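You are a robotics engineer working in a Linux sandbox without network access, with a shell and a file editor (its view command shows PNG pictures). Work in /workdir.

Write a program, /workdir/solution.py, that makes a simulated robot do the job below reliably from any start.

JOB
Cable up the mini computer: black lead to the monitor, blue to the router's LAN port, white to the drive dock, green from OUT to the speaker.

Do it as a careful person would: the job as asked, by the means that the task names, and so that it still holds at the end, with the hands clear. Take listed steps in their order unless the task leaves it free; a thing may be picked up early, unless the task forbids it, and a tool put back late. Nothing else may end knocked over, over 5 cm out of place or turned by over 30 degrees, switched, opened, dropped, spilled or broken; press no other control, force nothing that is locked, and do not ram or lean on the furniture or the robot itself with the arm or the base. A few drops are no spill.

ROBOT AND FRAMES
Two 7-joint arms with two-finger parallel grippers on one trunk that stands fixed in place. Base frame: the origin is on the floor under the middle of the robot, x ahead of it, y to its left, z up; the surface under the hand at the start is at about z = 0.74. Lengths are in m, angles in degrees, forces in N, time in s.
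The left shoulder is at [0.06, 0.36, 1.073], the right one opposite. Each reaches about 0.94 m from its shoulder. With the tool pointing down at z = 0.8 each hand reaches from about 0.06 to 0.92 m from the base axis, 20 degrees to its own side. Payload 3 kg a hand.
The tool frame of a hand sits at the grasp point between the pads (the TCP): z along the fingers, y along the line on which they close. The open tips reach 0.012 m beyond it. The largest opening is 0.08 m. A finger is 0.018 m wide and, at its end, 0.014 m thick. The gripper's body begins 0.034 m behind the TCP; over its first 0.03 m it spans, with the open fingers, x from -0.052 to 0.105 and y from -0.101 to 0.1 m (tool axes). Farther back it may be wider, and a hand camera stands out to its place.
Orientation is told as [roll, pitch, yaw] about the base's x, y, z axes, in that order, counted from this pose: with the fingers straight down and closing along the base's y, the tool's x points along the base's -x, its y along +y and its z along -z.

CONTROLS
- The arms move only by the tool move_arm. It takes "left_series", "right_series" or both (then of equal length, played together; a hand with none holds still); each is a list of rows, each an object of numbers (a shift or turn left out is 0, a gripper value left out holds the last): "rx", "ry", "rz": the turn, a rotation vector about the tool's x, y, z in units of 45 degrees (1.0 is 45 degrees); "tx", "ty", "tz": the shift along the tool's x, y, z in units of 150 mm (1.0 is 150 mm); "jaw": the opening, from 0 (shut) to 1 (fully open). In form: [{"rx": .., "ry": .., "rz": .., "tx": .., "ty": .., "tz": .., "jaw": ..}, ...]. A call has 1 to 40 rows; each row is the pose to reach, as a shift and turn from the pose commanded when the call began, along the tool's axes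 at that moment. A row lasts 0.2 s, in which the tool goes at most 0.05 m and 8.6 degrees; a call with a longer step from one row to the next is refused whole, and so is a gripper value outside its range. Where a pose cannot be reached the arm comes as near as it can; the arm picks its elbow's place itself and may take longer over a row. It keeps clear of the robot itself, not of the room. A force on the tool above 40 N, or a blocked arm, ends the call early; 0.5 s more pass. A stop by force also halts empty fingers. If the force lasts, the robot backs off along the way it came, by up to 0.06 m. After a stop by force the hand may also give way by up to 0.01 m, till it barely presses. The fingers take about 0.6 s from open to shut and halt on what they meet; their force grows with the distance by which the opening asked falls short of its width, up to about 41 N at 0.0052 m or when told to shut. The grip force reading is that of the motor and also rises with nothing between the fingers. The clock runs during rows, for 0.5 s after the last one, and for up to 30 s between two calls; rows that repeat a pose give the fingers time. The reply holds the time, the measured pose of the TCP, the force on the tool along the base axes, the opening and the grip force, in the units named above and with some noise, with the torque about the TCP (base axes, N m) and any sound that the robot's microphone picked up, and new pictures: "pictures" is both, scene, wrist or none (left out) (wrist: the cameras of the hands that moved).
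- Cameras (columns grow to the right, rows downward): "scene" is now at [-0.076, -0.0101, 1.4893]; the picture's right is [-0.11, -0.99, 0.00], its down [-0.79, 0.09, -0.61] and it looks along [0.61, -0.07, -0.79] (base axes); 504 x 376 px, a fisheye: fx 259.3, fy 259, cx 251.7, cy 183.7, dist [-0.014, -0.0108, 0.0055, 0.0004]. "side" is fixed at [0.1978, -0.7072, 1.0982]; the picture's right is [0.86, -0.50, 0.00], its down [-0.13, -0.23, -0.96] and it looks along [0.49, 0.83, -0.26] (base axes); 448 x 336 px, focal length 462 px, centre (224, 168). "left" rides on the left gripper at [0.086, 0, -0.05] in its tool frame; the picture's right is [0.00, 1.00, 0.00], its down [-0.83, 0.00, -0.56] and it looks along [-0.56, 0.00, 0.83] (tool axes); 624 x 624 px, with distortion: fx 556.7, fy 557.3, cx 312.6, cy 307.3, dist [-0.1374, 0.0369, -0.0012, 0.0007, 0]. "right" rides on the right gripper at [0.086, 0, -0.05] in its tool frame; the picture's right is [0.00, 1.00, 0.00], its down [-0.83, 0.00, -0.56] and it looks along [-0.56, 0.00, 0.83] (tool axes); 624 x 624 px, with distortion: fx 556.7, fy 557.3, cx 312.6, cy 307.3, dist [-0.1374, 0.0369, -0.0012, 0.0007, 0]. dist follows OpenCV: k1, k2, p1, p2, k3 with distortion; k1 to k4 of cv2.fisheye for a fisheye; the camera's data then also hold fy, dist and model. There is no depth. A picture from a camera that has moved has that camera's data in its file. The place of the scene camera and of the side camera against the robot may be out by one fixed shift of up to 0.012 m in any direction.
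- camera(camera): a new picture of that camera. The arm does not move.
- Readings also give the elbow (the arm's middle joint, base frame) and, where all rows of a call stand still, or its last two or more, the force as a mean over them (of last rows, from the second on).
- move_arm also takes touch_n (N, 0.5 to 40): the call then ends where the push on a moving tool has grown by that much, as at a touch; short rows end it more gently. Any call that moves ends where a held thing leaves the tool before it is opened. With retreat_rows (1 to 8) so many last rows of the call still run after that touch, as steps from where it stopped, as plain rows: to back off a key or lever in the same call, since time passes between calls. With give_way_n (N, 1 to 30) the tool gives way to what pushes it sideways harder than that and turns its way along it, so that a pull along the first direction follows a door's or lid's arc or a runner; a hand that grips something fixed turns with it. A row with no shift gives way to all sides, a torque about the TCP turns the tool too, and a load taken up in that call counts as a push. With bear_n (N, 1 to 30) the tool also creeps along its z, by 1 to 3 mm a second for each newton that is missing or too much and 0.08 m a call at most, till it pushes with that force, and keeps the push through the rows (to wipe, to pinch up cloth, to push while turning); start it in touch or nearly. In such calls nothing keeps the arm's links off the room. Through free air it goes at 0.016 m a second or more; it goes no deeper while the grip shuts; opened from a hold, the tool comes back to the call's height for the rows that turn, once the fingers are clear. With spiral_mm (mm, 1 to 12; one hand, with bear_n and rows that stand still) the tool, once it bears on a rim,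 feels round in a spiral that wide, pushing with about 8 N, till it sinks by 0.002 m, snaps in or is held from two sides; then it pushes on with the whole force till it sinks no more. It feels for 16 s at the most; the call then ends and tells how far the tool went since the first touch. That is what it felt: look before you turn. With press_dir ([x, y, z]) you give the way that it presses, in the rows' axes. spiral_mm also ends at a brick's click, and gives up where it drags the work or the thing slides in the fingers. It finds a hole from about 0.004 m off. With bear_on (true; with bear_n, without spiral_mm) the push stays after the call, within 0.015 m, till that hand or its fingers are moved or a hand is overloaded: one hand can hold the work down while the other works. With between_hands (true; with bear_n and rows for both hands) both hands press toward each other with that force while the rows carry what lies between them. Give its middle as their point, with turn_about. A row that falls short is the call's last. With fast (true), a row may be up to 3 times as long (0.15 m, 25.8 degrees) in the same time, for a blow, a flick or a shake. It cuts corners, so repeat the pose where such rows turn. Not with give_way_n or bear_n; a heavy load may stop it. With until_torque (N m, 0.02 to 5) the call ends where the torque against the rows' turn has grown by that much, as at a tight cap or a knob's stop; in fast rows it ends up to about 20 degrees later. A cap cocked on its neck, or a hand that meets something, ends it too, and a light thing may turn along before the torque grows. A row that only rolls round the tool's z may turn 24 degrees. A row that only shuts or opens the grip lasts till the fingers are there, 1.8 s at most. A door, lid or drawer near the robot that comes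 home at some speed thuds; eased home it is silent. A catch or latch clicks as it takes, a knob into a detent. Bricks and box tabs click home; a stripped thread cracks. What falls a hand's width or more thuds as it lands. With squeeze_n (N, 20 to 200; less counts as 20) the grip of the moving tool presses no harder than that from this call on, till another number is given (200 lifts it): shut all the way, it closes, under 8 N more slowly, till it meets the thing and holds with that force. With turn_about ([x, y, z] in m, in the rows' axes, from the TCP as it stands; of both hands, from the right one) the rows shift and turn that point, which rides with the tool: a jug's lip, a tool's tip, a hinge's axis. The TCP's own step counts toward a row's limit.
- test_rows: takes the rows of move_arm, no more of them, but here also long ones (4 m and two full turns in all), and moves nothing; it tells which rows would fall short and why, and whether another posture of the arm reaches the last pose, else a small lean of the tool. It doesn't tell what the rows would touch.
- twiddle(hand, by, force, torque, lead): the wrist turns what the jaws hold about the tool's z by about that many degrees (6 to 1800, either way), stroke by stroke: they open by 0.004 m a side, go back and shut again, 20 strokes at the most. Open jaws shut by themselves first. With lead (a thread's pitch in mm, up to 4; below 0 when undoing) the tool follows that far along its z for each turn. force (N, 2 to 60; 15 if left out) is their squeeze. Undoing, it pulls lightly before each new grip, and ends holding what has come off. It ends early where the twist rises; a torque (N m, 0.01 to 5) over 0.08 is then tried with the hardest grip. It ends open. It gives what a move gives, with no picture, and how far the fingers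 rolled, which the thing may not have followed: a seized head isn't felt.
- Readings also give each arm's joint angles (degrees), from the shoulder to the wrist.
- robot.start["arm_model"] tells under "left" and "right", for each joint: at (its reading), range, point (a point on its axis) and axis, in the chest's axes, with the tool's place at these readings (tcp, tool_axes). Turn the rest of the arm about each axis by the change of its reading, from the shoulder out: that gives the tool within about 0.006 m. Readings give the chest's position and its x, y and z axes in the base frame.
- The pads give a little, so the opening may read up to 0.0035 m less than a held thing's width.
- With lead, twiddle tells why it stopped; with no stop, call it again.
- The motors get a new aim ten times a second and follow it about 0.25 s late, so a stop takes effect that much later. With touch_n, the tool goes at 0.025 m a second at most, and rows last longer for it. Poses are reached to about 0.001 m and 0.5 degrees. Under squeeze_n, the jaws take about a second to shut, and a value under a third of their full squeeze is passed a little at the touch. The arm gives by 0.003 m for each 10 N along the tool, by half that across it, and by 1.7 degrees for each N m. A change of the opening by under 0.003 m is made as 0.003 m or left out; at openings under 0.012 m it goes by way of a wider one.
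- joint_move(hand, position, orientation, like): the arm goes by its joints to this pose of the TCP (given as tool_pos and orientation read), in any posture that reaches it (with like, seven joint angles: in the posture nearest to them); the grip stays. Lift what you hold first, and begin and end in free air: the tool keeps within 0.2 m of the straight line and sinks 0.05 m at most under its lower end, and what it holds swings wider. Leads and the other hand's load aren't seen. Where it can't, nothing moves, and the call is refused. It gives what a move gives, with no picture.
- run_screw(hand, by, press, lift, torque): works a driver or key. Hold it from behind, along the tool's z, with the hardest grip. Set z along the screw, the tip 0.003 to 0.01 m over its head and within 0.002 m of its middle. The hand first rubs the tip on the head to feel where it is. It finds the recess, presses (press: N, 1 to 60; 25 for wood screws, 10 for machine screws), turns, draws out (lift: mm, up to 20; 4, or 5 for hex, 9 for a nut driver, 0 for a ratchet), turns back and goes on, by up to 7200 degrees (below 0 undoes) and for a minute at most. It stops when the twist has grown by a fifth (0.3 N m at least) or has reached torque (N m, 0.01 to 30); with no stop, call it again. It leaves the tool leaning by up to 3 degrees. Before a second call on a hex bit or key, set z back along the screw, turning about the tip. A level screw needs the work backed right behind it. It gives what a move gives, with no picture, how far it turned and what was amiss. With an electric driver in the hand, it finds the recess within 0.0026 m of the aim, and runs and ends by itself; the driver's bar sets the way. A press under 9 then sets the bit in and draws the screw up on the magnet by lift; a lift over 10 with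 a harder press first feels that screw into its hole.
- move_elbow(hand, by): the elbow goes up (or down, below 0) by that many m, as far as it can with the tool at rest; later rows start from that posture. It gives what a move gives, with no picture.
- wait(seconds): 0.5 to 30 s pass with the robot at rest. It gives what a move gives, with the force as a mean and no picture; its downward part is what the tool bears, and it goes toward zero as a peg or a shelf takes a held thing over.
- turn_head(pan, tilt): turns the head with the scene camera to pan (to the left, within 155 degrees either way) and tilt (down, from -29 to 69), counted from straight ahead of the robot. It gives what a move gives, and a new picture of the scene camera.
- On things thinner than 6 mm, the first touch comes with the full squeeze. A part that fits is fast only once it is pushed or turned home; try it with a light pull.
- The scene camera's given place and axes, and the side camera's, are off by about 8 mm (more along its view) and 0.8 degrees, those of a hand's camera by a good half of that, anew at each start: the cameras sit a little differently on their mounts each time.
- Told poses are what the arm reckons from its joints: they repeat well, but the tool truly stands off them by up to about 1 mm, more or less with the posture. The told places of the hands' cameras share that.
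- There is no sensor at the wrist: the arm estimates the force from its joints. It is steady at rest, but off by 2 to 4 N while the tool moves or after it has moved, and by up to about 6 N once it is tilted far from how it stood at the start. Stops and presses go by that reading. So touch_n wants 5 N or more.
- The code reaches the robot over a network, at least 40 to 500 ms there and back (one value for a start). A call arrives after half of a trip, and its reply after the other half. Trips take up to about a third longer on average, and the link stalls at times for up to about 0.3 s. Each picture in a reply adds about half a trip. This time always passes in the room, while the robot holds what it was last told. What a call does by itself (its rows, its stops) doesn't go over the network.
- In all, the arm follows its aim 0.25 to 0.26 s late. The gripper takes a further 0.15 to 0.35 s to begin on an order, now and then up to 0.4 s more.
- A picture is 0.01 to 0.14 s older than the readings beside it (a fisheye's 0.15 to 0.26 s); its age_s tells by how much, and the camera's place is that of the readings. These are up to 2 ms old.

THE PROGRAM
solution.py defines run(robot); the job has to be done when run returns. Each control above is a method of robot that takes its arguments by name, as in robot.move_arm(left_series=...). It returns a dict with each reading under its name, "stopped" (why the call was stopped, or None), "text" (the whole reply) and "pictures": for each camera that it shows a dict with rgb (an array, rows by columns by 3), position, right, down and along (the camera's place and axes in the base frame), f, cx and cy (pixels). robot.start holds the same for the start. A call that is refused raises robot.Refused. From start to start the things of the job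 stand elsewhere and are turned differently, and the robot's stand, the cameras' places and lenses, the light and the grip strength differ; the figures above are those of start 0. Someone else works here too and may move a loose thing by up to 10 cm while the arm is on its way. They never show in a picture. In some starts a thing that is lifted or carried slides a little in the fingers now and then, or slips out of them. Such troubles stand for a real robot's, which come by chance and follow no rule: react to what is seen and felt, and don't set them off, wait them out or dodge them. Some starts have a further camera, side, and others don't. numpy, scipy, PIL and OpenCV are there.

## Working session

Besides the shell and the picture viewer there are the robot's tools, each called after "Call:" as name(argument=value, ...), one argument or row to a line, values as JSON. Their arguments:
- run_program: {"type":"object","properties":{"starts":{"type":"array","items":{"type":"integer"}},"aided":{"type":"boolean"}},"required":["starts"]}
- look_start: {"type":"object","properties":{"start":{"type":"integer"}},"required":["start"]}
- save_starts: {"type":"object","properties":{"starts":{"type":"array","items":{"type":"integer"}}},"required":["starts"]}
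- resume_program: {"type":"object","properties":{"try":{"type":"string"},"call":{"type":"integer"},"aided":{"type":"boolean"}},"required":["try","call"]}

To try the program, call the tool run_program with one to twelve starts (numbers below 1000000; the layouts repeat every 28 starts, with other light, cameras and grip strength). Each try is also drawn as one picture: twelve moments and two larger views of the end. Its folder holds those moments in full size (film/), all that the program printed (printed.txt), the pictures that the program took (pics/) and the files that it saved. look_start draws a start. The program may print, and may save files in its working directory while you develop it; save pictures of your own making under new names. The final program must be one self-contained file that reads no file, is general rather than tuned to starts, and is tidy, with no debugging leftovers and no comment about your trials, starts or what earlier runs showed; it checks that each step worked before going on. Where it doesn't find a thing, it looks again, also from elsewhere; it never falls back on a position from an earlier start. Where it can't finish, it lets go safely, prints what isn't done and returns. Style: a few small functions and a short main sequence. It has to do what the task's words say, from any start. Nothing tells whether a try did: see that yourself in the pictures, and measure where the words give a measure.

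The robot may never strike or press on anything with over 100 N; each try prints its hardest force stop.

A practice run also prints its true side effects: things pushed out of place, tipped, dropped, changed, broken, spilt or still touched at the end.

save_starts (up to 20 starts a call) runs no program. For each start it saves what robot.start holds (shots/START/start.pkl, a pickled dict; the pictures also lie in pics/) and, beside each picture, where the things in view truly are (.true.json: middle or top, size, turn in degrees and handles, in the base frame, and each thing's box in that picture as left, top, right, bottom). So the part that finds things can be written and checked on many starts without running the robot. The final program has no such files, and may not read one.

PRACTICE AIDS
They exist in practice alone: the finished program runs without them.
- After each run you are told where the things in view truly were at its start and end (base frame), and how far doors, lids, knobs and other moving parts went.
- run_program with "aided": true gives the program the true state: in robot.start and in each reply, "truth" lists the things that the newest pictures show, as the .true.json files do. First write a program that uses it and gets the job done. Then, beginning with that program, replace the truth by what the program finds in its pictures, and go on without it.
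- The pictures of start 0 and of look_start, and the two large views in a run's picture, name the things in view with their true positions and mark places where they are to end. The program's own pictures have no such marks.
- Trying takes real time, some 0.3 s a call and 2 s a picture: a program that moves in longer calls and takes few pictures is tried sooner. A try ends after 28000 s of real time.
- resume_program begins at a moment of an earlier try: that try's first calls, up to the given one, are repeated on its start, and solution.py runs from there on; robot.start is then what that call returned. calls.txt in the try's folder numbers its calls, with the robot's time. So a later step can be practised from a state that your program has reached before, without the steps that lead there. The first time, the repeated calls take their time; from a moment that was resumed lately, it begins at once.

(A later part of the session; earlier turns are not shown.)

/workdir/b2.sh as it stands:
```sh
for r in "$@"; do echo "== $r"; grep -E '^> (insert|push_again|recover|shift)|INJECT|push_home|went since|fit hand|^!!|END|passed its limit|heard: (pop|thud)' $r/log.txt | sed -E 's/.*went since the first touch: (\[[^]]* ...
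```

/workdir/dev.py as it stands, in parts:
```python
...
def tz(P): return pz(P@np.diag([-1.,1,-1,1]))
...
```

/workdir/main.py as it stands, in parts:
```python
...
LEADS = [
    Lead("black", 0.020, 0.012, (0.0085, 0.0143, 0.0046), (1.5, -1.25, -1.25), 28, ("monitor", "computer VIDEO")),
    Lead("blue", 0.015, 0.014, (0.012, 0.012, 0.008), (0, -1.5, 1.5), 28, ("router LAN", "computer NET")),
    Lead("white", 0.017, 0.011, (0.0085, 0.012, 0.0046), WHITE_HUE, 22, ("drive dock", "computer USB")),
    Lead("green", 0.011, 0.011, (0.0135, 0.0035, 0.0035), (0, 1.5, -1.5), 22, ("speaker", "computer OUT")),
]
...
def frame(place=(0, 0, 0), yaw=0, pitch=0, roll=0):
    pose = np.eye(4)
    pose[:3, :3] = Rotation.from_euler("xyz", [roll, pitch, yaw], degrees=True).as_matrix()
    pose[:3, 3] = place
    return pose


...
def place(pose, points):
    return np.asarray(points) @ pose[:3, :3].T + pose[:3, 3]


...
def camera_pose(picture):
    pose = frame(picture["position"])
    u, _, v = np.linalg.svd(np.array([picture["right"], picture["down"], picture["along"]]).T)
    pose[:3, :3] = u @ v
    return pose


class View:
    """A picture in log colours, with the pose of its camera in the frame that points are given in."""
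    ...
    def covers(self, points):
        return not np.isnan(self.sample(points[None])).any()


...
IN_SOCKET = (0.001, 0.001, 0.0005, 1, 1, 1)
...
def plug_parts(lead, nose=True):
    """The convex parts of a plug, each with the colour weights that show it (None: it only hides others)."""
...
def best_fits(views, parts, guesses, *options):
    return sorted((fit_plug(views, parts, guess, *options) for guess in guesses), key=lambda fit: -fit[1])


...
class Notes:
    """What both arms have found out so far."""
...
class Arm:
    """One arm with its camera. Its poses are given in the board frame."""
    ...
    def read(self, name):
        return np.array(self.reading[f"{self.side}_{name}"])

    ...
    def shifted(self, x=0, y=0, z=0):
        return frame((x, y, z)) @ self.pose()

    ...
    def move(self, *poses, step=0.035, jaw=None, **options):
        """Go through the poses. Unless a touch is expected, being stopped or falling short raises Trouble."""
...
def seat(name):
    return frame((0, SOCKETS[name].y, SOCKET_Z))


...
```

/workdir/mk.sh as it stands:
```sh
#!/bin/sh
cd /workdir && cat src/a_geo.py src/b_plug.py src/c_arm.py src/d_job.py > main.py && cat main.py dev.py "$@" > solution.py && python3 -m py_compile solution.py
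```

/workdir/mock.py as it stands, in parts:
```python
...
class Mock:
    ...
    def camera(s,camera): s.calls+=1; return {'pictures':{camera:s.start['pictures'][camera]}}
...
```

Call:
run_program(
  starts=[8402,8427],
  aided=true,
)

```text
start 8402: the program ran to its end; ended at 745 s after 404 calls; force stops 0; side effects: none; picture: runs/042_start8402/film.png
truly, at the start (base frame, m): black lead middle [0.702, 0.307, 0.749]; black plug middle [0.72, 0.162, 0.752], turned 179.0 degrees; black plug middle [0.678, 0.163, 0.752], turned 179.0 degrees; blue lead middle [0.626, 0.309, 0.749]; blue plug middle [0.644, 0.162, 0.753], turned 179.0 degrees; blue plug middle [0.602, 0.163, 0.753], turned 179.0 degrees; white lead middle [0.615, -0.141, 0.748]; white plug middle [0.64, 0.003, 0.751], turned -1.0 degrees; white plug middle [0.598, 0.004, 0.751], turned -1.0 degrees; green lead middle [0.691, -0.142, 0.748]; green plug middle [0.716, 0.004, 0.751], turned -1.0 degrees; green plug middle [0.674, 0.005, 0.751], turned -1.0 degrees; door lever middle [0.389, 0.622, 1.021], turned to -0.0 degrees (shut 0.0, open 40.0); speaker middle [0.82, -0.216, 0.821], turned -91.0 degrees; drive dock middle [0.823, -0.086, 0.807], turned -91.0 degrees
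truly, at the end (base frame, m): black lead middle [0.667, 0.274, 0.76]; black plug middle [0.769, 0.147, 0.78], turned -94.0 degrees; black plug middle [0.774, 0.392, 0.78], turned -90.0 degrees; blue lead middle [0.644, 0.217, 0.758]; blue plug middle [0.772, 0.221, 0.78], turned -91.0 degrees; blue plug middle [0.77, 0.114, 0.78], turned -94.0 degrees; white lead middle [0.631, -0.022, 0.759]; white plug middle [0.763, -0.084, 0.78], turned -90.0 degrees; white plug middle [0.768, 0.079, 0.78], turned -90.0 degrees; green lead middle [0.67, -0.087, 0.764]; green plug middle [0.769, 0.045, 0.78], turned -91.0 degrees; green plug middle [0.763, -0.214, 0.78], turned -92.0 degrees; door lever middle [0.389, 0.622, 1.021], turned to -0.0 degrees (shut 0.0, open 40.0)
truly, parts that move: door lever turns from 0 (shut) to 40 (open) degrees: -0 at the start, -0 to -0 on the way, -0 at the end
Not done: white lead to computer USB.

start 8427: the program ran to its end; ended at 549 s after 348 calls; force stops 0; side effects: none; picture: runs/042_start8427/film.png
truly, at the start (base frame, m): black lead middle [0.686, 0.308, 0.749]; black plug middle [0.701, 0.163, 0.752], turned 177.0 degrees; black plug middle [0.659, 0.165, 0.752], turned 177.0 degrees; blue lead middle [0.61, 0.312, 0.749]; blue plug middle [0.625, 0.165, 0.753], turned 177.0 degrees; blue plug middle [0.583, 0.167, 0.753], turned 177.0 degrees; white lead middle [0.59, -0.138, 0.748]; white plug middle [0.618, 0.006, 0.751], turned -3.0 degrees; white plug middle [0.576, 0.008, 0.751], turned -3.0 degrees; green lead middle [0.666, -0.141, 0.748]; green plug middle [0.694, 0.005, 0.751], turned -3.0 degrees; green plug middle [0.652, 0.007, 0.751], turned -3.0 degrees; speaker middle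 [0.793, -0.217, 0.821], turned -93.0 degrees; door lever middle [0.389, 0.622, 1.021], turned to -0.0 degrees (shut 0.0, open 40.0); drive dock middle [0.799, -0.087, 0.807], turned -93.0 degrees; teal job board middle [0.718, 0.082, 0.766], turned -93.0 degrees
truly, at the end (base frame, m): black lead middle [0.644, 0.274, 0.761]; black plug middle [0.749, 0.147, 0.78], turned -95.0 degrees; black plug middle [0.759, 0.391, 0.78], turned -90.0 degrees; blue lead middle [0.612, 0.192, 0.758]; blue plug middle [0.754, 0.221, 0.78], turned -92.0 degrees; blue plug middle [0.749, 0.113, 0.78], turned -93.0 degrees; white lead middle [0.607, -0.02, 0.759]; white plug middle [0.738, -0.085, 0.78], turned -91.0 degrees; white plug middle [0.746, 0.078, 0.78], turned -89.0 degrees; green lead middle [0.646, -0.084, 0.763]; green plug middle [0.747, 0.045, 0.78], turned -93.0 degrees; green plug middle [0.735, -0.214, 0.78], turned -93.0 degrees; door lever middle [0.389, 0.622, 1.021], turned to -0.0 degrees (shut 0.0, open 40.0)
truly, parts that move: door lever turns from 0 (shut) to 40 (open) degrees: -0 at the start, -0 to -0 on the way, -0 at the end
Trying again, blue lead to router LAN: the blue plug has slid too far in the fingers.
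All four leads are plugged in at both ends.
```

```bash
cd /workdir; sh b2.sh runs/042_*; for r in runs/042_*; do echo == $r; grep -E 'see_seated|fit seat|^> connect' $r/log.txt | cut -c1-200; done
```

```text
== runs/042_start8402

> insert left monitor fit( 1.5 -0.6 0.1 s0.95) =>SNAP True 1.5
> insert left computer VIDEO fit( 2.1 -0.6 0.1 s0.81) =>SNAP True 0.4
> insert left router LAN fit( 0.3 1.0 -0.1 s0.86) =>SNAP True -1.7
> insert left computer NET fit( -0.3 0.6 -0.1 s0.87) =>SNAP True 1.0
> insert right drive dock fit( 0.8 -0.6 0.2 s0.99) =>SNAP True -2.3
> insert right computer USB fit( 0.3 -0.7 0.1 s1.00) =>SNAP True -1.2
> push_again right white computer USB spiral[0.0006, -0.0006, 0.0019] =>NO-SNAP True -4.8
> push_again right white computer USB =>NO-SNAP True 3.6
> insert right speaker fit( -2.7 -0.6 0.1 s0.94) =>SNAP True 1.9
> shift right
> insert left computer OUT fit( 2.3 0.2 0.3 s0.94) =>SNAP True 0.4
> push_again right green speaker spiral[0.0005, -0.0011, 0.0009] =>NO-SNAP True -1.9
> push_again right green speaker =>NO-SNAP True 2.6
END real 804 s
== runs/042_start8427

> insert left monitor fit( 2.0 -0.6 0.0 s0.80) =>SNAP True 0.4
> insert left computer VIDEO fit( 0.8 -1.1 -0.1 s1.00) =>SNAP True 2.6
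> insert left router LAN fit( 0.3 -26.8 0.1 s0.98)
!! insert #115 the blue plug has slid too far in the fingers
> recover left
> recover right
> insert left router LAN fit( 2.2 -2.6 -0.3 s0.83) =>SNAP True -1.2
> insert left computer NET fit( -0.9 -0.2 -0.1 s0.87) =>SNAP True -0.4
> insert right drive dock fit( -0.1 -0.8 0.3 s0.98) =>SNAP True -0.7
> insert right computer USB fit( 0.2 -0.3 0.4 s1.00) =>SNAP True -1.1
> insert right speaker fit( -4.6 2.2 -0.1 s0.77) =>SNAP True 1.9
> shift right
> insert right computer OUT fit( -1.5 -3.9 0.4 s0.94) =>SNAP True 0.1
END real 646 s
== runs/042_start8402
> connect black monitor
  fit seat #64 change (0.4 -0.2 0.3 | -0.0 -0.5 0.0) score 0.70 (first 0.70 of 5)
  = see_seated ('(0.4 -0.2 0.3 | -0.0 -0.5 0.0)', 'TRUE tip 8.5 of 8.5 (small monitor face 0.5)')
> connect black computer VIDEO
  fit seat #95 change (-0.6 0.0 -0.4 | 0.0 0.3 -0.2) score 0.94 (first 0.94 of 5)
  = see_seated ('(-0.6 0.0 -0.4 | 0.0 0.3 -0.2)', 'TRUE tip 7.9 of 8.5 (mini computer face 0.9)')
> connect blue router LAN
  fit seat #126 change (-0.4 -0.1 -0.2 | -0.1 0.1 0.2) score 1.00 (first 1.00 of 6)
  = see_seated ('(-0.4 -0.1 -0.2 | -0.1 0.1 0.2)', 'TRUE tip 12.0 of 12.0 (router face 1.1)')
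> connect blue computer NET
  fit seat #158 change (0.1 0.0 -0.0 | 0.0 0.1 0.2) score 1.00 (first 1.00 of 6)
  = see_seated ('(0.1 0.0 -0.0 | 0.0 0.1 0.2)', 'TRUE tip 12.7 of 12.0 (mini computer face 0.9)')
> connect white drive dock
  fit seat #191 change (-0.9 0.4 0.8 | 0.2 -0.5 -0.1) score 1.00 (first 1.00 of 5)
  = see_seated ('(-0.9 0.4 0.8 | 0.2 -0.5 -0.1)', 'TRUE tip 8.5 of 8.5 (drive dock face 0.2)')
> connect white computer USB
  fit seat #222 change (-5.0 0.3 -0.6 | -0.6 0.7 0.2) score 0.79 (first 0.73 of 5)
  = see_seated ('(-5.0 0.3 -0.6 | -0.6 0.7 0.2)', 'TRUE tip 7.5 of 8.5 (mini computer face 1.6)')
  fit seat #235 change (0.3 -0.0 0.3 | -0.6 -0.0 -0.2) score 0.75 (first 0.75 of 5)
  = see_seated ('(0.3 -0.0 0.3 | -0.6 -0.0 -0.2)', 'TRUE tip 7.5 of 8.5 (mini computer face 1.6)')
  fit seat #252 change (-5.9 0.5 0.6 | -0.5 -0.0 0.4) score 0.77 (first 0.74 of 5)
  = see_seated ('(-5.9 0.5 0.6 | -0.5 -0.0 0.4)', 'TRUE tip 8.5 of 8.5 (mini computer face 1.6)')
> connect green speaker
  fit seat #283 change (-0.4 -0.4 0.4 | 0.1 -0.1 -0.4) score 0.92 (first 0.89 of 7)
  = see_seated ('(-0.4 -0.4 0.4 | 0.1 -0.1 -0.4)', 'TRUE tip 14.0 of 13.5 (speaker face 0.2)')
> connect green computer OUT
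  fit seat #331 change (0.7 0.1 0.0 | 0.3 0.2 0.3) score 1.00 (first 1.00 of 7)
  = see_seated ('(0.7 0.1 0.0 | 0.3 0.2 0.3)', 'TRUE tip 13.8 of 13.5 (mini computer face 1.9)')
> connect black monitor
  fit seat #333 change (0.8 -0.3 0.2 | -0.1 -0.4 1.4) score 0.66 (first 0.66 of 5)
  = see_seated ('(0.8 -0.3 0.2 | -0.1 -0.4 1.4)', 'TRUE tip 9.5 of 8.5 (small monitor face 0.5)')
> connect black computer VIDEO
  fit seat #335 change (0.7 0.3 -0.8 | 0.2 0.5 -2.5) score 0.92 (first 0.92 of 5)
  = see_seated ('(0.7 0.3 -0.8 | 0.2 0.5 -2.5)', 'TRUE tip 8.9 of 8.5 (mini computer face 1.9)')
> connect blue router LAN
  fit seat #337 change (0.2 -0.1 -0.1 | -0.1 0.1 0.3) score 1.00 (first 1.00 of 6)
  = see_seated ('(0.2 -0.1 -0.1 | -0.1 0.1 0.3)', 'TRUE tip 13.0 of 12.0 (router face 1.1)')
> connect blue computer NET
  fit seat #339 change (0.7 0.3 0.2 | 0.3 0.1 -2.7) score 1.00 (first 1.00 of 6)
  = see_seated ('(0.7 0.3 0.2 | 0.3 0.1 -2.7)', 'TRUE tip 12.7 of 12.0 (mini computer face 1.9)')
> connect white drive dock
  fit seat #343 change (-0.7 -0.2 0.8 | 0.0 -0.5 0.9) score 1.00 (first 1.00 of 5)
  = see_seated ('(-0.7 -0.2 0.8 | 0.0 -0.5 0.9)', 'TRUE tip 8.5 of 8.5 (drive dock face 0.2)')
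> connect white computer USB
  fit seat #345 change (-5.3 0.2 -0.7 | -0.7 0.5 1.0) score 0.77 (first 0.70 of 5)
  = see_seated ('(-5.3 0.2 -0.7 | -0.7 0.5 1.0)', 'TRUE tip 8.5 of 8.5 (mini computer face 1.6)')
> connect green speaker
  fit seat #347 change (-1.9 -0.4 0.7 | 0.1 -0.3 -0.4) score 0.97 (first 0.95 of 7)
  = see_seated ('(-1.9 -0.4 0.7 | 0.1 -0.3 -0.4)', 'TRUE tip 14.0 of 13.5 (speaker face 0.2)')
  fit seat #360 change (0.5 -0.3 0.3 | 0.1 -0.1 -0.1) score 0.88 (first 0.88 of 7)
  = see_seated ('(0.5 -0.3 0.3 | 0.1 -0.1 -0.1)', 'TRUE tip 13.0 of 13.5 (speaker face 1.2)')
  fit seat #378 change (0.5 -0.0 0.7 | 0.2 -0.2 -0.4) score 0.91 (first 0.88 of 7)
  = see_seated ('(0.5 -0.0 0.7 | 0.2 -0.2 -0.4)', 'TRUE tip 13.0 of 13.5 (speaker face 2.2)')
> connect green computer OUT
  fit seat #382 change (0.9 0.2 0.1 | 0.3 0.1 0.7) score 0.98 (first 0.98 of 7)
  = see_seated ('(0.9 0.2 0.1 | 0.3 0.1 0.7)', 'TRUE tip 13.8 of 13.5 (mini computer face 1.9)')
> connect black monitor
  fit seat #384 change (1.1 -0.6 0.2 | -0.2 -0.4 1.1) score 0.71 (first 0.71 of 5)
  = see_seated ('(1.1 -0.6 0.2 | -0.2 -0.4 1.1)', 'TRUE tip 8.5 of 8.5 (small monitor face 1.5)')
> connect black computer VIDEO
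  fit seat #386 change (1.4 0.4 -0.7 | 0.2 0.4 -2.5) score 0.94 (first 0.94 of 5)
  = see_seated ('(1.4 0.4 -0.7 | 0.2 0.4 -2.5)', 'TRUE tip 8.9 of 8.5 (mini computer face 1.9)')
> connect blue router LAN
  fit seat #388 change (0.3 -0.1 -0.1 | -0.1 0.1 0.4) score 1.00 (first 1.00 of 6)
  = see_seated ('(0.3 -0.1 -0.1 | -0.1 0.1 0.4)', 'TRUE tip 13.0 of 12.0 (router face 1.1)')
> connect blue computer NET
  fit seat #390 change (1.1 0.6 0.2 | 0.2 0.1 -2.7) score 1.00 (first 1.00 of 6)
  = see_seated ('(1.1 0.6 0.2 | 0.2 0.1 -2.7)', 'TRUE tip 12.7 of 12.0 (mini computer face 1.9)')
> connect white drive dock
  fit seat #394 change (-0.7 0.3 0.8 | -0.0 -0.6 0.6) score 1.00 (first 1.00 of 5)
  = see_seated ('(-0.7 0.3 0.8 | -0.0 -0.6 0.6)', 'TRUE tip 8.5 of 8.5 (drive dock face 1.2)')
> connect white computer USB
  fit seat #396 change (-6.7 -0.0 0.0 | -0.5 -0.0 0.9) score 0.73 (first 0.67 of 5)
  = see_seated ('(-6.7 -0.0 0.0 | -0.5 -0.0 0.9)', 'TRUE tip 9.5 of 8.5 (mini computer face 1.6)')
> connect green speaker
  fit seat #398 change (1.6 0.3 0.4 | 0.1 -0.2 -0.3) score 0.97 (first 0.97 of 7)
  = see_seated ('(1.6 0.3 0.4 | 0.1 -0.2 -0.3)', 'TRUE tip 13.0 of 13.5 (speaker face 2.2)')
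> connect green computer OUT
  fit seat #402 change (0.9 0.4 0.4 | -0.2 -0.0 0.7) score 0.97 (first 0.97 of 7)
  = see_seated ('(0.9 0.4 0.4 | -0.2 -0.0 0.7)', 'TRUE tip 13.8 of 13.5 (mini computer face 1.9)')
== runs/042_start8427
> connect black monitor
  fit seat #64 change (0.6 -0.2 0.0 | -0.1 -0.4 -0.2) score 0.64 (first 0.64 of 5)
  = see_seated ('(0.6 -0.2 0.0 | -0.1 -0.4 -0.2)', 'TRUE tip 8.5 of 8.5 (small monitor face 0.7)')
> connect black computer VIDEO
  fit seat #95 change (0.5 -0.3 -0.6 | 0.2 0.4 -0.3) score 0.97 (first 0.97 of 5)
  = see_seated ('(0.5 -0.3 -0.6 | 0.2 0.4 -0.3)', 'TRUE tip 8.5 of 8.5 (mini computer face 0.3)')
> connect blue router LAN
  fit seat #153 change (-0.3 0.3 -0.1 | -0.2 0.1 0.3) score 1.00 (first 1.00 of 6)
  = see_seated ('(-0.3 0.3 -0.1 | -0.2 0.1 0.3)', 'TRUE tip 12.4 of 12.0 (router face 0.2)')
> connect blue computer NET
  fit seat #184 change (0.1 0.0 0.2 | 0.0 -0.0 0.1) score 1.00 (first 1.00 of 6)
  = see_seated ('(0.1 0.0 0.2 | 0.0 -0.0 0.1)', 'TRUE tip 12.0 of 12.0 (mini computer face 1.3)')
> connect white drive dock
  fit seat #217 change (-0.8 -0.1 0.1 | -0.0 0.0 0.0) score 1.00 (first 1.00 of 5)
  = see_seated ('(-0.8 -0.1 0.1 | -0.0 0.0 0.0)', 'TRUE tip 9.4 of 8.5 (drive dock face -0.8)')
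> connect white computer USB
  fit seat #248 change (-0.0 -0.0 0.1 | -0.4 0.1 -0.1) score 1.00 (first 1.00 of 5)
  = see_seated ('(-0.0 -0.0 0.1 | -0.4 0.1 -0.1)', 'TRUE tip 7.5 of 8.5 (mini computer face 1.0)')
> connect green speaker
  fit seat #279 change (0.3 -0.1 0.5 | 0.0 -0.2 -0.2) score 0.85 (first 0.82 of 7)
  = see_seated ('(0.3 -0.1 0.5 | 0.0 -0.2 -0.2)', 'TRUE tip 12.9 of 13.5 (speaker face 0.8)')
> connect green computer OUT
  fit seat #326 change (0.3 0.6 0.3 | 0.8 0.0 0.3) score 1.00 (first 0.98 of 7)
  = see_seated ('(0.3 0.6 0.3 | 0.8 0.0 0.3)', 'TRUE tip 13.5 of 13.5 (mini computer face 1.0)')
> connect black monitor
  fit seat #330 change (0.4 -0.5 0.3 | -0.2 -0.3 2.7) score 0.66 (first 0.65 of 5)
  = see_seated ('(0.4 -0.5 0.3 | -0.2 -0.3 2.7)', 'TRUE tip 8.5 of 8.5 (small monitor face 0.7)')
> connect black computer VIDEO
  fit seat #332 change (0.8 0.3 -0.6 | 0.0 0.3 -1.9) score 0.93 (first 0.93 of 5)
  = see_seated ('(0.8 0.3 -0.6 | 0.0 0.3 -1.9)', 'TRUE tip 8.5 of 8.5 (mini computer face 1.3)')
> connect blue router LAN
  fit seat #334 change (-0.1 0.1 -0.1 | -0.2 0.1 0.5) score 1.00 (first 1.00 of 6)
  = see_seated ('(-0.1 0.1 -0.1 | -0.2 0.1 0.5)', 'TRUE tip 13.4 of 12.0 (router face 0.2)')
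> connect blue computer NET
  fit seat #336 change (0.5 -0.1 0.3 | 0.2 -0.0 -0.7) score 1.00 (first 1.00 of 6)
  = see_seated ('(0.5 -0.1 0.3 | 0.2 -0.0 -0.7)', 'TRUE tip 12.0 of 12.0 (mini computer face 1.3)')
> connect white drive dock
  fit seat #340 change (-0.8 -0.1 0.2 | -0.0 -0.1 1.1) score 1.00 (first 1.00 of 5)
  = see_seated ('(-0.8 -0.1 0.2 | -0.0 -0.1 1.1)', 'TRUE tip 9.5 of 8.5 (drive dock face -0.8)')
> connect white computer USB
  fit seat #342 change (0.2 -0.3 0.2 | -0.6 -0.3 2.7) score 1.00 (first 1.00 of 5)
  = see_seated ('(0.2 -0.3 0.2 | -0.6 -0.3 2.7)', 'TRUE tip 8.6 of 8.5 (mini computer face 1.0)')
> connect green speaker
  fit seat #344 change (0.2 0.0 0.8 | 0.1 -0.3 -0.5) score 0.86 (first 0.85 of 7)
  = see_seated ('(0.2 0.0 0.8 | 0.1 -0.3 -0.5)', 'TRUE tip 12.9 of 13.5 (speaker face 0.8)')
> connect green computer OUT
  fit seat #346 change (0.6 0.5 -0.1 | 0.8 0.2 0.3) score 0.98 (first 0.98 of 7)
  = see_seated ('(0.6 0.5 -0.1 | 0.8 0.2 0.3)', 'TRUE tip 13.5 of 13.5 (mini computer face 1.0)')
```

```bash
cd /workdir && cat runs/041_start8402/pics/192_left.json; echo; cat > y1.py <<'EOF'
import sys,glob,json,pickle,numpy as np,cv2
from main import *
def load(f):
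    p=json.load(open(f[:-4]+'.json')); p['rgb']=cv2.imread(f)[...,::-1].copy(); return p
def calib(run):
    out={}
    for f in sorted(glob.glob(run+'/survey_*.pkl'))[14:]:
        p,cam,mount,held,board,pose=pickle.load(open(f,'rb'))
        side='left' if np.linalg.norm(mount-out.get('_l',mount))<1e-9 else 'right'
        if side=='left': out['_l']=mount
        out[side]=(mount,board)
    return out
def nominal_mount(run,side):
    return None
if __name__=='__main__':
  for a,b in (('runs/041_start8402','runs/042_start8402'),('runs/041_start8427','runs/042_start8427')):
    C=calib(b)
    # told mount from a survey of run b: picture pose vs tool pose
    told={}
    for f in sorted(glob.glob(b+'/survey_*.pkl'))[14:]:
        p,cam,mount,held,board,pose=pickle.load(open(f,'rb'))
        side='left' if np.linalg.norm(mount-C['_l'])<1e-9 else 'right'
        told[side]=inv(board@pose)@camera_pose(p)
    for run in (a,b):
      print(run)
      for f in sorted(glob.glob(run+'/pics/*_left.png'))[8:]:
        p=load(f); mount,board=C['left']
        tool=inv(board)@camera_pose(p)@inv(told['left'])
        v=View(p,tool@mount)
        if not 0.2<v.pose[2,3]<0.3: continue
        row=[]
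        for lead in LEADS[:2]:
            for name in lead.sockets:
                if not v.covers(place(seat(name),[[0,0,0],[-0.04,0,0]])): continue
                g=[seat(name)@frame((-o,0,0)) for o in np.arange(0,lead.nose[0],0.002)]
                pl,s=best_fits([v],plug_parts(lead,nose=False),g,IN_SOCKET,(4,3,2.5))[0]
                if s>0.6: row.append('%s %.1f (%.2f)'%(name,pl[0,3]*1000,s))
        print('  ',f[-12:],row)
EOF
python3 y1.py
```

```text
{"position": [0.657, 0.1086, 0.9998], "right": [0.0254, 0.9997, 0.0012], "down": [0.9099, -0.0235, 0.4143], "along": [0.4142, -0.0094, -0.9102], "f": 556.7, "cx": 312.6, "cy": 307.3, "fy": 557.3, "dist": [-0.1374, 0.0369, -0.0012, 0.0007, 0], "model": "radial", "age_s": 0.029}
runs/041_start8402
   082_left.png ['monitor 0.9 (0.61)']
   120_left.png ['computer VIDEO -0.5 (0.95)']
   155_left.png ['computer VIDEO -0.2 (0.77)', 'router LAN -0.6 (0.99)']
   192_left.png ['computer VIDEO 0.7 (0.86)', 'router LAN -0.5 (1.00)', 'computer NET -1.1 (1.00)']
   378_left.png ['computer VIDEO 0.9 (0.77)', 'computer NET -1.2 (1.00)']
   381_left.png ['monitor 1.7 (0.62)']
   383_left.png ['computer VIDEO 1.2 (0.94)', 'router LAN 0.3 (0.99)', 'computer NET -0.4 (1.00)']
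   385_left.png ['computer VIDEO 1.2 (0.68)', 'router LAN 0.4 (1.00)', 'computer NET -0.7 (1.00)']
   387_left.png ['computer VIDEO 0.9 (0.86)', 'router LAN 0.2 (1.00)', 'computer NET -0.8 (1.00)']
   400_left.png ['computer VIDEO 1.1 (0.77)', 'computer NET -0.8 (0.97)']
runs/042_start8402
   082_left.png ['monitor -0.1 (0.70)']
   120_left.png ['computer VIDEO -0.8 (0.94)']
   155_left.png ['computer VIDEO -0.2 (0.76)', 'router LAN -0.2 (1.00)']
   192_left.png ['computer VIDEO 0.4 (0.86)', 'router LAN -0.4 (1.00)', 'computer NET 0.1 (1.00)']
   379_left.png ['computer VIDEO 0.6 (0.77)', 'computer NET 0.2 (0.98)']
   381_left.png ['monitor 0.6 (0.66)']
   383_left.png ['computer VIDEO 1.3 (0.92)', 'router LAN 0.4 (0.99)', 'computer NET 1.1 (1.00)']
   385_left.png ['computer VIDEO 0.9 (0.68)', 'router LAN 0.1 (1.00)', 'computer NET 0.9 (1.00)']
   387_left.png ['computer VIDEO 0.8 (0.86)', 'router LAN 0.1 (1.00)', 'computer NET 0.5 (1.00)']
   433_left.png ['computer VIDEO 1.1 (0.77)', 'computer NET 0.9 (1.00)']
   435_left.png ['monitor 0.9 (0.71)']
   437_left.png ['computer VIDEO 1.6 (0.94)', 'router LAN 0.5 (0.98)', 'computer NET 1.4 (1.00)']
   439_left.png ['computer VIDEO 1.6 (0.68)', 'router LAN 0.6 (1.00)', 'computer NET 1.4 (0.99)']
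   441_left.png ['computer VIDEO 1.3 (0.85)', 'router LAN 0.3 (0.99)', 'computer NET 1.0 (1.00)']
   454_left.png ['computer VIDEO 1.2 (0.75)', 'computer NET 0.7 (1.00)']
runs/041_start8427
   078_left.png ['monitor 1.5 (0.62)']
   116_left.png ['computer VIDEO 0.8 (0.93)']
   153_left.png ['computer VIDEO 0.7 (0.72)', 'router LAN -2.0 (1.00)']
   188_left.png ['computer VIDEO 1.0 (0.88)', 'router LAN -1.9 (1.00)', 'computer NET 0.8 (1.00)']
   347_left.png ['monitor 1.9 (0.71)']
   349_left.png ['computer VIDEO 0.7 (0.94)', 'router LAN -2.1 (0.99)', 'computer NET 0.8 (1.00)']
   351_left.png ['computer VIDEO 1.1 (0.74)', 'router LAN -1.4 (1.00)', 'computer NET 1.1 (1.00)']
   353_left.png ['computer VIDEO 1.0 (0.88)', 'router LAN -1.6 (0.97)', 'computer NET 0.7 (1.00)']
runs/042_start8427
   078_left.png ['monitor 1.0 (0.64)']
   116_left.png ['computer VIDEO 0.8 (0.97)']
   182_left.png ['computer VIDEO 0.6 (0.75)', 'router LAN -0.2 (1.00)']
   217_left.png ['computer VIDEO 0.9 (0.89)', 'router LAN 0.0 (0.99)', 'computer NET 0.2 (1.00)']
   374_left.png ['monitor 0.7 (0.65)']
   376_left.png ['computer VIDEO 1.2 (0.94)', 'router LAN 0.2 (0.98)', 'computer NET 0.8 (0.99)']
   378_left.png ['computer VIDEO 1.0 (0.67)', 'router LAN 0.0 (1.00)', 'computer NET 0.5 (1.00)']
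   380_left.png ['computer VIDEO 1.1 (0.88)', 'router LAN 0.2 (0.97)', 'computer NET 0.5 (1.00)']
```

```bash
cd /workdir && grep -h 'see_seated' runs/0[2-4]*/log.txt | grep -oE "TRUE tip [-0-9.]+ of [0-9.]+" | awk '{d=sprintf("%.0f",$3-$5); c[$5" "d]++} END{for(k in c) print k,c[k]}' | sort -n -k1 -k2; echo; cat x8.py; echo; sed -n 95,135p runs/041_start8427/calls.txt | tr '\n' ';'
```

```text
8.5 -106 1
8.5 -105 1
8.5 -3 1
8.5 -1 19
8.5 -0 78
8.5 0 106
8.5 1 76
8.5 2 1
12.0 -6 1
12.0 -5 1
12.0 -1 2
12.0 -0 8
12.0 0 56
12.0 1 64
12.0 2 7
13.5 -255 13
13.5 -22 1
13.5 -1 18
13.5 -0 34
13.5 0 73
13.5 1 9


def _run(robot):
    arm=Arm(robot,'left',np.array([[0.9946847622962288, 0.10296709987027333, 0.0, 0.7754441419577606], [-0.10296709987027332, 0.9946847622962289, 0.0, -0.006643360113874944], [0.0, 0.0, 1.0, 0.746], [0.0, 0.0, 0.0, 1.0]]),Notes()); arm.mount=arm.mount@np.array([[0.999994586088703, 0.002985473769297905, 0.0013837411810664563, -0.0027138219555108618], [-0.0029870342051053203, 0.9999949037336211, 0.0011270019712652, 0.0015426080767254532], [-0.0013803694943296389, -0.0011311291520152572, 0.9999984075621822, 0.011423866690947887], [0.0, 0.0, 0.0, 1.0]])
    arm.lead=LEADS[0]; arm.held=inv(arm.pose())@frame((-0.105,0.066,0.033),pitch=30); arm.held[1,3]=0
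    carry(arm,frame((-0.105,0.066,0.035))); insert(arm,'computer VIDEO')
    print(open('log.txt').read().count('went since'),'feel-arounds;',[l.strip() for l in open('log.txt') if 'fit hand' in l or 'push_home' in l])

95 137.3 s camera;96 139.6 s move_arm;97 141.2 s joint_move;98 141.2 s camera;99 145.5 s move_arm;100 145.7 s camera;101 149.1 s move_arm;102 149.2 s camera;103 152.7 s move_arm;104 153.7 s move_arm;105 156.4 s move_arm;106 158.0 s move_arm;107 159.3 s move_arm;108 163.3 s move_arm;109 164.7 s move_arm;110 166.0 s move_arm;111 166.1 s camera;112 167.5 s move_arm;113 167.6 s camera;114 169.0 s move_arm;115 170.8 s move_arm;116 170.8 s camera;117 173.2 s move_arm;118 174.4 s move_arm;119 175.4 s move_arm;120 178.8 s move_arm;121 180.0 s move_arm;122 181.0 s move_arm;123 182.9 s move_arm;124 184.1 s move_arm;125 185.3 s move_arm;126 187.6 s move_arm;127 187.7 s camera;128 189.9 s move_arm;129 190.0 s camera;130 196.6 s move_arm;131 196.6 s camera;132 200.1 s move_arm;133 200.1 s camera;134 203.9 s move_arm;135 205.2 s move_arm;
```

```bash
cd /workdir && for r in runs/042_start8402 runs/042_start8427; do echo == $r; awk '/^> insert left (router LAN|computer NET)/{p=1} /see_seated/{p=0} p' $r/log.txt | awk '/see_in_hand/{q=1} /push_home/{print; q=0} q' | cut -c1-220; done
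```

```text
== runs/042_start8402
  = see_in_hand (16.6 0.3 -12.8 | 0.2 16.0 -0.1)
   #116 t=199 l 9 (-46.0 139.3 41.2 | -0.3 -15.9 0.4) F [ 0.1 -2.3 -0.6] gap 14.4    j [ 33 -21 104  -9]
   #117 t=200 l 2 (-37.4 140.0 41.9 | -0.3 -15.9 -0.2) F [ 0.6 -2.3  0.6] gap 14.4    j [ 33 -21 102 -10]
   #118 t=201 l 2 (-33.5 139.9 41.2 | -0.3 -15.9 0.3) F [ 1.2 -2.7  0.9] gap 14.4    j [ 33 -21 101  -9]
   #119 t=205 l 20 (-19.6 139.2 41.7 | -0.3 -15.6 0.4) F [-3.5 -2.4 -0.3] gap 14.4 28 TOUCH ['heard: snap'] j [ 33 -22  97  -9]
   #120 t=207 l 3 (-20.4 139.5 41.8 | -0.3 -15.9 0.4) F [ 6.1 -2.3 -1.9] gap 14.4 15   j [ 33 -22  97  -9]
   #121 t=208 l 2 (-20.4 139.5 41.8 | -0.3 -15.8 0.4) F [ 1.1 -2.4 -0.5] gap 14.4    j [ 33 -22  97  -9]
  = push_home (True, 'SNAP', '(-1.7 -0.4 0.1 | -0.0 0.2 0.2)')
  = see_in_hand (16.4 0.3 -13.3 | -0.3 15.6 -0.1)
   #148 t=258 l 9 (-45.9 31.6 41.8 | 0.3 -15.3 0.1) F [ 1.2 -1.5  0.2] gap 14.4    j [ 32 -12  97  18]
   #149 t=260 l 2 (-39.8 31.6 43.1 | 0.3 -15.8 0.1) F [ 1.  -1.9 -1.2] gap 14.4    j [ 31 -12  96  18]
   #150 t=261 l 2 (-35.4 31.9 42.1 | 0.2 -15.3 0.1) F [ 0.4 -1.5 -0.3] gap 14.4    j [ 31 -11  95  18]
   #151 t=265 l 20 (-18.6 31.5 42.4 | 0.5 -15.0 -0.0) F [ 1.  -2.4 -0.7] gap 14.4 28 TOUCH ['heard: snap'] j [ 30 -11  90  18]
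   #152 t=266 l 3 (-19.0 31.6 42.1 | 0.5 -15.6 -0.0) F [ 9.2 -3.1 -2.7] gap 14.4 15   j [ 30 -11  90  18]
   #153 t=268 l 2 (-19.0 31.6 42.1 | 0.6 -15.6 -0.0) F [ 4.6 -2.7 -1. ] gap 14.4    j [ 30 -11  90  18]
  = push_home (True, 'SNAP', '(1.0 -0.0 -0.4 | 0.3 -0.0 0.0)')
== runs/042_start8427
  = see_in_hand (18.4 -0.4 -11.7 | 0.2 -10.8 0.1)
!! insert #115 the blue plug has slid too far in the fingers
> recover left
   #116 t=174 l 2 (-124.2 138.8 50.1 | 0.2 15.1 -0.1) F [1.2 0.4 0.3] gap 13.8 15   j [ 33 -22 103  -3]
   #117 t=176 l 7 (-124.1 137.8 27.8 | -0.1 -6.3 -0.2) F [ 1.4 -0.5  0.5] gap 13.8 7 TOUCH  j [ 35 -19 119  -8]
   #118 t=177 l 3 (-124.3 138.2 27.4 | -0.1 -6.3 -0.2) F [ 0.4 -0.3 -0.3] gap 22.7    j [ 35 -19 119  -8]
   #119 t=178 l 3 (-127.4 138.3 49.1 | -0.1 -6.3 -0.1) F [ 1.2 -0.   0.4] gap 22.7    j [ 36 -21 121  -7]
   #120 t=179 l 3 (-142.1 138.3 78.6 | -0.1 -6.3 -0.1) F [ 1.   0.5 -0.8] gap 37.8    j [ 39 -23 125  -5]
   #121 t=181 l 6 (-149.7 138.4 199.9 | 0.0 -6.3 -0.2) F [ 0.4  0.  -0.2] gap 37.8    j [ 46 -32 127   5]
> recover right
   #123 t=186 l 8 (-207.6 139.2 258.5 | 0.3 5.1 0.1) F [1.  0.1 1.1] gap 29.8    j [  6   9 127  12]
  survey #124 blue(-176.4 85.6 7.0|0 0 -88) blue(-112.2 135.9 7.2|-0 -0 -5)
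  = choose_grasp left firm cost 0.0 (-176.6 90.9 15.4 | 0.0 -15.0 -88.3) open 23.0 strain 0.67
  = choose_grasp left firm cost 0.0 (-117.4 136.3 15.4 | -0.0 -15.0 -4.7) open 23.0 strain 0.69
   #125 t=192 l 14 (-118.9 118.4 108.8 | -0.3 0.2 70.6) F [0.1 0.2 0.4] gap 29.8    j [ 15   0 116  83]
   #127 t=196 l 14 (-138.9 139.0 97.2 | 0.2 -7.7 -4.7) F [0.9 0.  0.6] gap 29.8    j [  1  12 126  17]
  survey #128 blue(-113.5 135.6 10.3|-0 -0 -4)
  = choose_grasp left firm cost 2.4 (-118.6 135.9 18.0 | -0.0 -15.1 -3.6) open 23.0 strain 0.68
> take left blue
   #129 t=199 l 6 (-118.1 135.7 62.9 | -0.2 -15.1 -3.6) F [0.1 1.2 0.1] gap 22.7    j [  6   5 125  24]
   #130 t=200 l 2 (-118.2 135.9 56.1 | 0.3 -15.1 -3.7) F [0.7 0.8 1. ] gap 22.7    j [  8   4 125  24]
   #131 t=203 l 11 (-119.4 135.7 18.2 | -0.2 -15.1 -3.6) F [ 0.4 -0.4  1.3] gap 22.7 7   j [  9   2 123  25]
   #132 t=205 l 3 (-119.4 135.8 18.2 | -0.2 -15.1 -3.6) F [ 0.4 -0.4  1.3] gap 14.4    j [  9   2 123  25]
   #133 t=206 l 4 (-120.2 136.3 47.1 | -0.2 -15.1 -3.6) F [ 0.9 -0.4 -0.7] gap 14.4    j [  8   4 125  24]
> insert left router LAN
   #134 t=208 l 5 (-117.6 135.7 59.8 | -0.1 -0.2 -0.1) F [-0.1 -0.4 -0.1] gap 14.4    j [  0  13 115  20]
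   #135 t=209 l 3 (-110.1 140.4 62.3 | 0.0 -10.0 -0.1) F [-0.5  0.2  0.2] gap 14.4    j [  3   9 121  24]
   #136 t=210 l 4 (-85.4 170.3 78.5 | 0.0 -28.2 0.3) F [ 0.  -0.1  0.1] gap 14.4    j [ 17 -12 125  35]
   #138 t=212 l 4 (-85.0 109.5 77.6 | -0.1 -27.7 -0.2) F [-0.2 -0.2 -0.5] gap 14.4    j [ 26 -14 123  38]
  = see_socket ('router LAN', '(-0.1 0.0 0.1 | 0.0 0.0 0.0)')
   #140 t=213 l 4 (-105.2 140.3 49.6 | -0.1 -15.0 0.0) F [ 0.9 -0.3  0.2] gap 14.4    j [  8   3 122  28]
   #141 t=215 l 6 (-119.0 140.3 50.3 | 0.3 15.0 0.4) F [ 1.2 -0.  -1.2] gap 14.4    j [  0  14 102  15]
  fit hand #142 change (-1.0 -0.4 2.6 | 2.2 -2.6 -0.3) score 0.83 (first 0.83 of 1)
  = see_in_hand (17.1 -0.4 -9.9 | 2.1 12.4 -0.3)
   #143 t=217 l 8 (-45.1 140.8 40.3 | -2.2 -12.3 0.4) F [ 0.  -1.  -0.2] gap 14.4    j [  2  10 107  21]
   #144 t=218 l 2 (-37.6 140.2 39.9 | -2.1 -12.7 0.9) F [-0.2  0.5 -0.2] gap 14.4    j [  2   9 105  21]
   #145 t=219 l 2 (-34.1 140.6 39.7 | -2.6 -12.1 1.0) F [-0.3  0.1 -0.1] gap 14.4    j [  1  10 104  20]
   #146 t=223 l 20 (-18.8 140.2 40.3 | -2.4 -11.9 0.7) F [-5.1 -0.   2.5] gap 14.4 28 TOUCH ['heard: snap'] j [  1  10 100  20]
   #147 t=224 l 3 (-20.2 140.8 40.1 | -2.4 -12.5 0.7) F [ 4.5 -1.3 -0.4] gap 14.4 15   j [  1  10 101  20]
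   #148 t=225 l 2 (-20.1 140.7 40.1 | -2.4 -12.4 0.7) F [-0.4 -1.   0.8] gap 14.4    j [  1  10 101  20]
  = push_home (True, 'SNAP', '(-1.2 0.0 0.1 | -0.2 0.0 -0.1)')
  = see_in_hand (16.6 -0.5 -12.7 | -1.0 14.8 -0.1)
   #174 t=266 l 9 (-46.4 32.7 42.2 | 0.8 -15.1 0.0) F [-0.2 -0.5  0.6] gap 14.4    j [ 21   0 102  32]
   #175 t=266 l 2 (-38.3 31.9 41.7 | 0.8 -15.0 0.0) F [-0.1  0.3 -0.9] gap 14.4    j [ 20   0 100  31]
   #176 t=268 l 2 (-34.1 32.1 42.3 | 1.4 -14.5 -0.2) F [-0.1 -0.3 -0.3] gap 14.4    j [20  0 98 31]
   #177 t=272 l 20 (-19.0 31.9 42.8 | 1.6 -14.1 -0.2) F [-5.7  0.4  3. ] gap 14.4 28 TOUCH ['heard: snap'] j [20  0 94 30]
   #178 t=273 l 3 (-19.8 32.2 42.5 | 1.5 -14.8 -0.2) F [ 8.1 -1.3 -1.5] gap 14.4 15   j [20  0 95 30]
   #179 t=274 l 2 (-19.8 32.2 42.5 | 1.6 -14.6 -0.2) F [ 0.5 -0.2  0.7] gap 14.4    j [20  0 95 30]
  = push_home (True, 'SNAP', '(-0.4 0.0 0.4 | 0.6 0.2 0.1)')
```

```bash
cd /workdir && python3 - <<'EOF'
import y1,numpy as np
C=y1.calib('runs/042_start8427')
mount,board=C['left']
open('x9.py','w').write(f'''

def _run(robot):
    arm=Arm(robot,'left',np.array({board.tolist()}),Notes()); arm.mount=np.array({mount.tolist()})
    print(robot.start['text'][:1500])
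    def tell(what):
        r=robot.camera(camera='left')
        B=inv(arm.board)
        P=[place(B,t['centre'])*1000 for t in r.get('truth',[]) if t['name']=='blue plug']
        print(what,tz(arm.pose()),'F',arm.board[:3,:3].T@arm.read('contact_force'),[l for l in arm.reading['text'].split(chr(10)) if l.startswith(('heard','stop'))],P)
    tell('start')
    arm.move(arm.shifted(x=-0.0035),step=0.002,touch_n=15); tell('pull')
    arm.move(arm.shifted(x=0.002)); tell('back')
    arm.move(arm.shifted(x=0.013),step=0.0015,touch_n=20); tell('push 20')
    arm.move(arm.shifted(x=-0.0035),step=0.002,touch_n=15); tell('pull')
    arm.move(arm.shifted(x=-0.002),step=0.002,touch_n=15); tell('pull')
    arm.move(arm.shifted(x=-0.002),step=0.002,touch_n=15); tell('pull')
    arm.move(arm.shifted(x=0.002)); tell('back')
''')
EOF
./mk.sh x9.py
```

```text
(no output)
```

Call:
resume_program(
  try="041_start8427",
  call=120,
  aided=true,
)

```text
start 8427: the program crashed; ended at 179 s after 0 calls; force stops 0; side effects: cab blue lead a is still touched; picture: runs/043_start8427/film.png
truly, at the start (base frame, m): black lead middle [0.686, 0.308, 0.749]; black plug middle [0.701, 0.163, 0.752], turned 177.0 degrees; black plug middle [0.659, 0.165, 0.752], turned 177.0 degrees; blue lead middle [0.61, 0.312, 0.749]; blue plug middle [0.625, 0.165, 0.753], turned 177.0 degrees; blue plug middle [0.583, 0.167, 0.753], turned 177.0 degrees; white lead middle [0.59, -0.138, 0.748]; white plug middle [0.618, 0.006, 0.751], turned -3.0 degrees; white plug middle [0.576, 0.008, 0.751], turned -3.0 degrees; green lead middle [0.666, -0.141, 0.748]; green plug middle [0.694, 0.005, 0.751], turned -3.0 degrees; green plug middle [0.652, 0.007, 0.751], turned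 -3.0 degrees; speaker middle [0.793, -0.217, 0.821], turned -93.0 degrees; door lever middle [0.389, 0.622, 1.021], turned to -0.0 degrees (shut 0.0, open 40.0); drive dock middle [0.799, -0.087, 0.807], turned -93.0 degrees; teal job board middle [0.718, 0.082, 0.766], turned -93.0 degrees
truly, at the end (base frame, m): black lead middle [0.657, 0.278, 0.762]; black plug middle [0.749, 0.147, 0.78], turned -95.0 degrees; black plug middle [0.76, 0.392, 0.78], turned -92.0 degrees; blue lead middle [0.612, 0.301, 0.753]; blue plug middle [0.753, 0.221, 0.779], turned -93.0 degrees; blue plug middle [0.582, 0.164, 0.753], turned -170.0 degrees; white lead middle [0.59, -0.138, 0.748]; white plug middle [0.618, 0.006, 0.751], turned -2.0 degrees; white plug middle [0.576, 0.008, 0.751], turned -2.0 degrees; green lead middle [0.666, -0.141, 0.748]; green plug middle [0.694, 0.005, 0.751], turned -2.0 degrees; green plug middle [0.652, 0.007, 0.751], turned -2.0 degrees; router middle [0.813, 0.24, 0.816], turned -93.0 degrees; teal job board middle [0.718, 0.082, 0.766], turned -93.0 degrees; mini computer middle [0.806, 0.078, 0.777], turned -93.0 degrees; small monitor middle [0.821, 0.39, 0.837], turned -93.0 degrees
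truly, parts that move: door lever turns from 0 (shut) to 40 (open) degrees: -0 at the start, -0 to -0 on the way, -0 at the end
Traceback (most recent call last):
  File "solution.py", line 1196, in run
    try: _run(Spy(robot))
         ~~~~^^^^^^^^^^^^
  File "solution.py", line 1201, in _run
    arm=Arm(robot,'left',np.array([[0.9990473152770893, 0.04364014021105254, 0.0, 0.7557267642679873], [-0.043640140211052544, 0.9990473152770892, 0.0, 0.07988566996326942], [0.0, 0.0, 1.0, 0.746], [0.0, 0.0, 0.0, 1.0]]),Notes()); arm.mount=np.array([[0.006216410474260504, -0.8262949223412624, -0.5632033891533873, 0.08243111295608957], [0.9999802620883854, 0.005650325392507247, 0.002747591054488062, -0.0014561883546849277], [0.0009119618738859008, -0.5632093528484811, 0.8263137377470714, -0.047732204582025275], [0.0, 0.0, 0.0, 1.0]])
  File "solution.py", line 505, in __init__
    self.mount = inv(self.base_pose()) @ camera_pose(robot.start["pictures"][side])
                                                     ~~~~~~~~~~~~~~~~~~~~~~~^^^^^^
KeyError: 'left'
```

```bash
cd /workdir && sed -i "s/^def _run(robot):/def _run(robot):\n    first=robot.start; robot.start={**first,'pictures':robot.camera(camera='left')['pictures']}/" x9.py && ./mk.sh x9.py
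```

```text
(no output)
```

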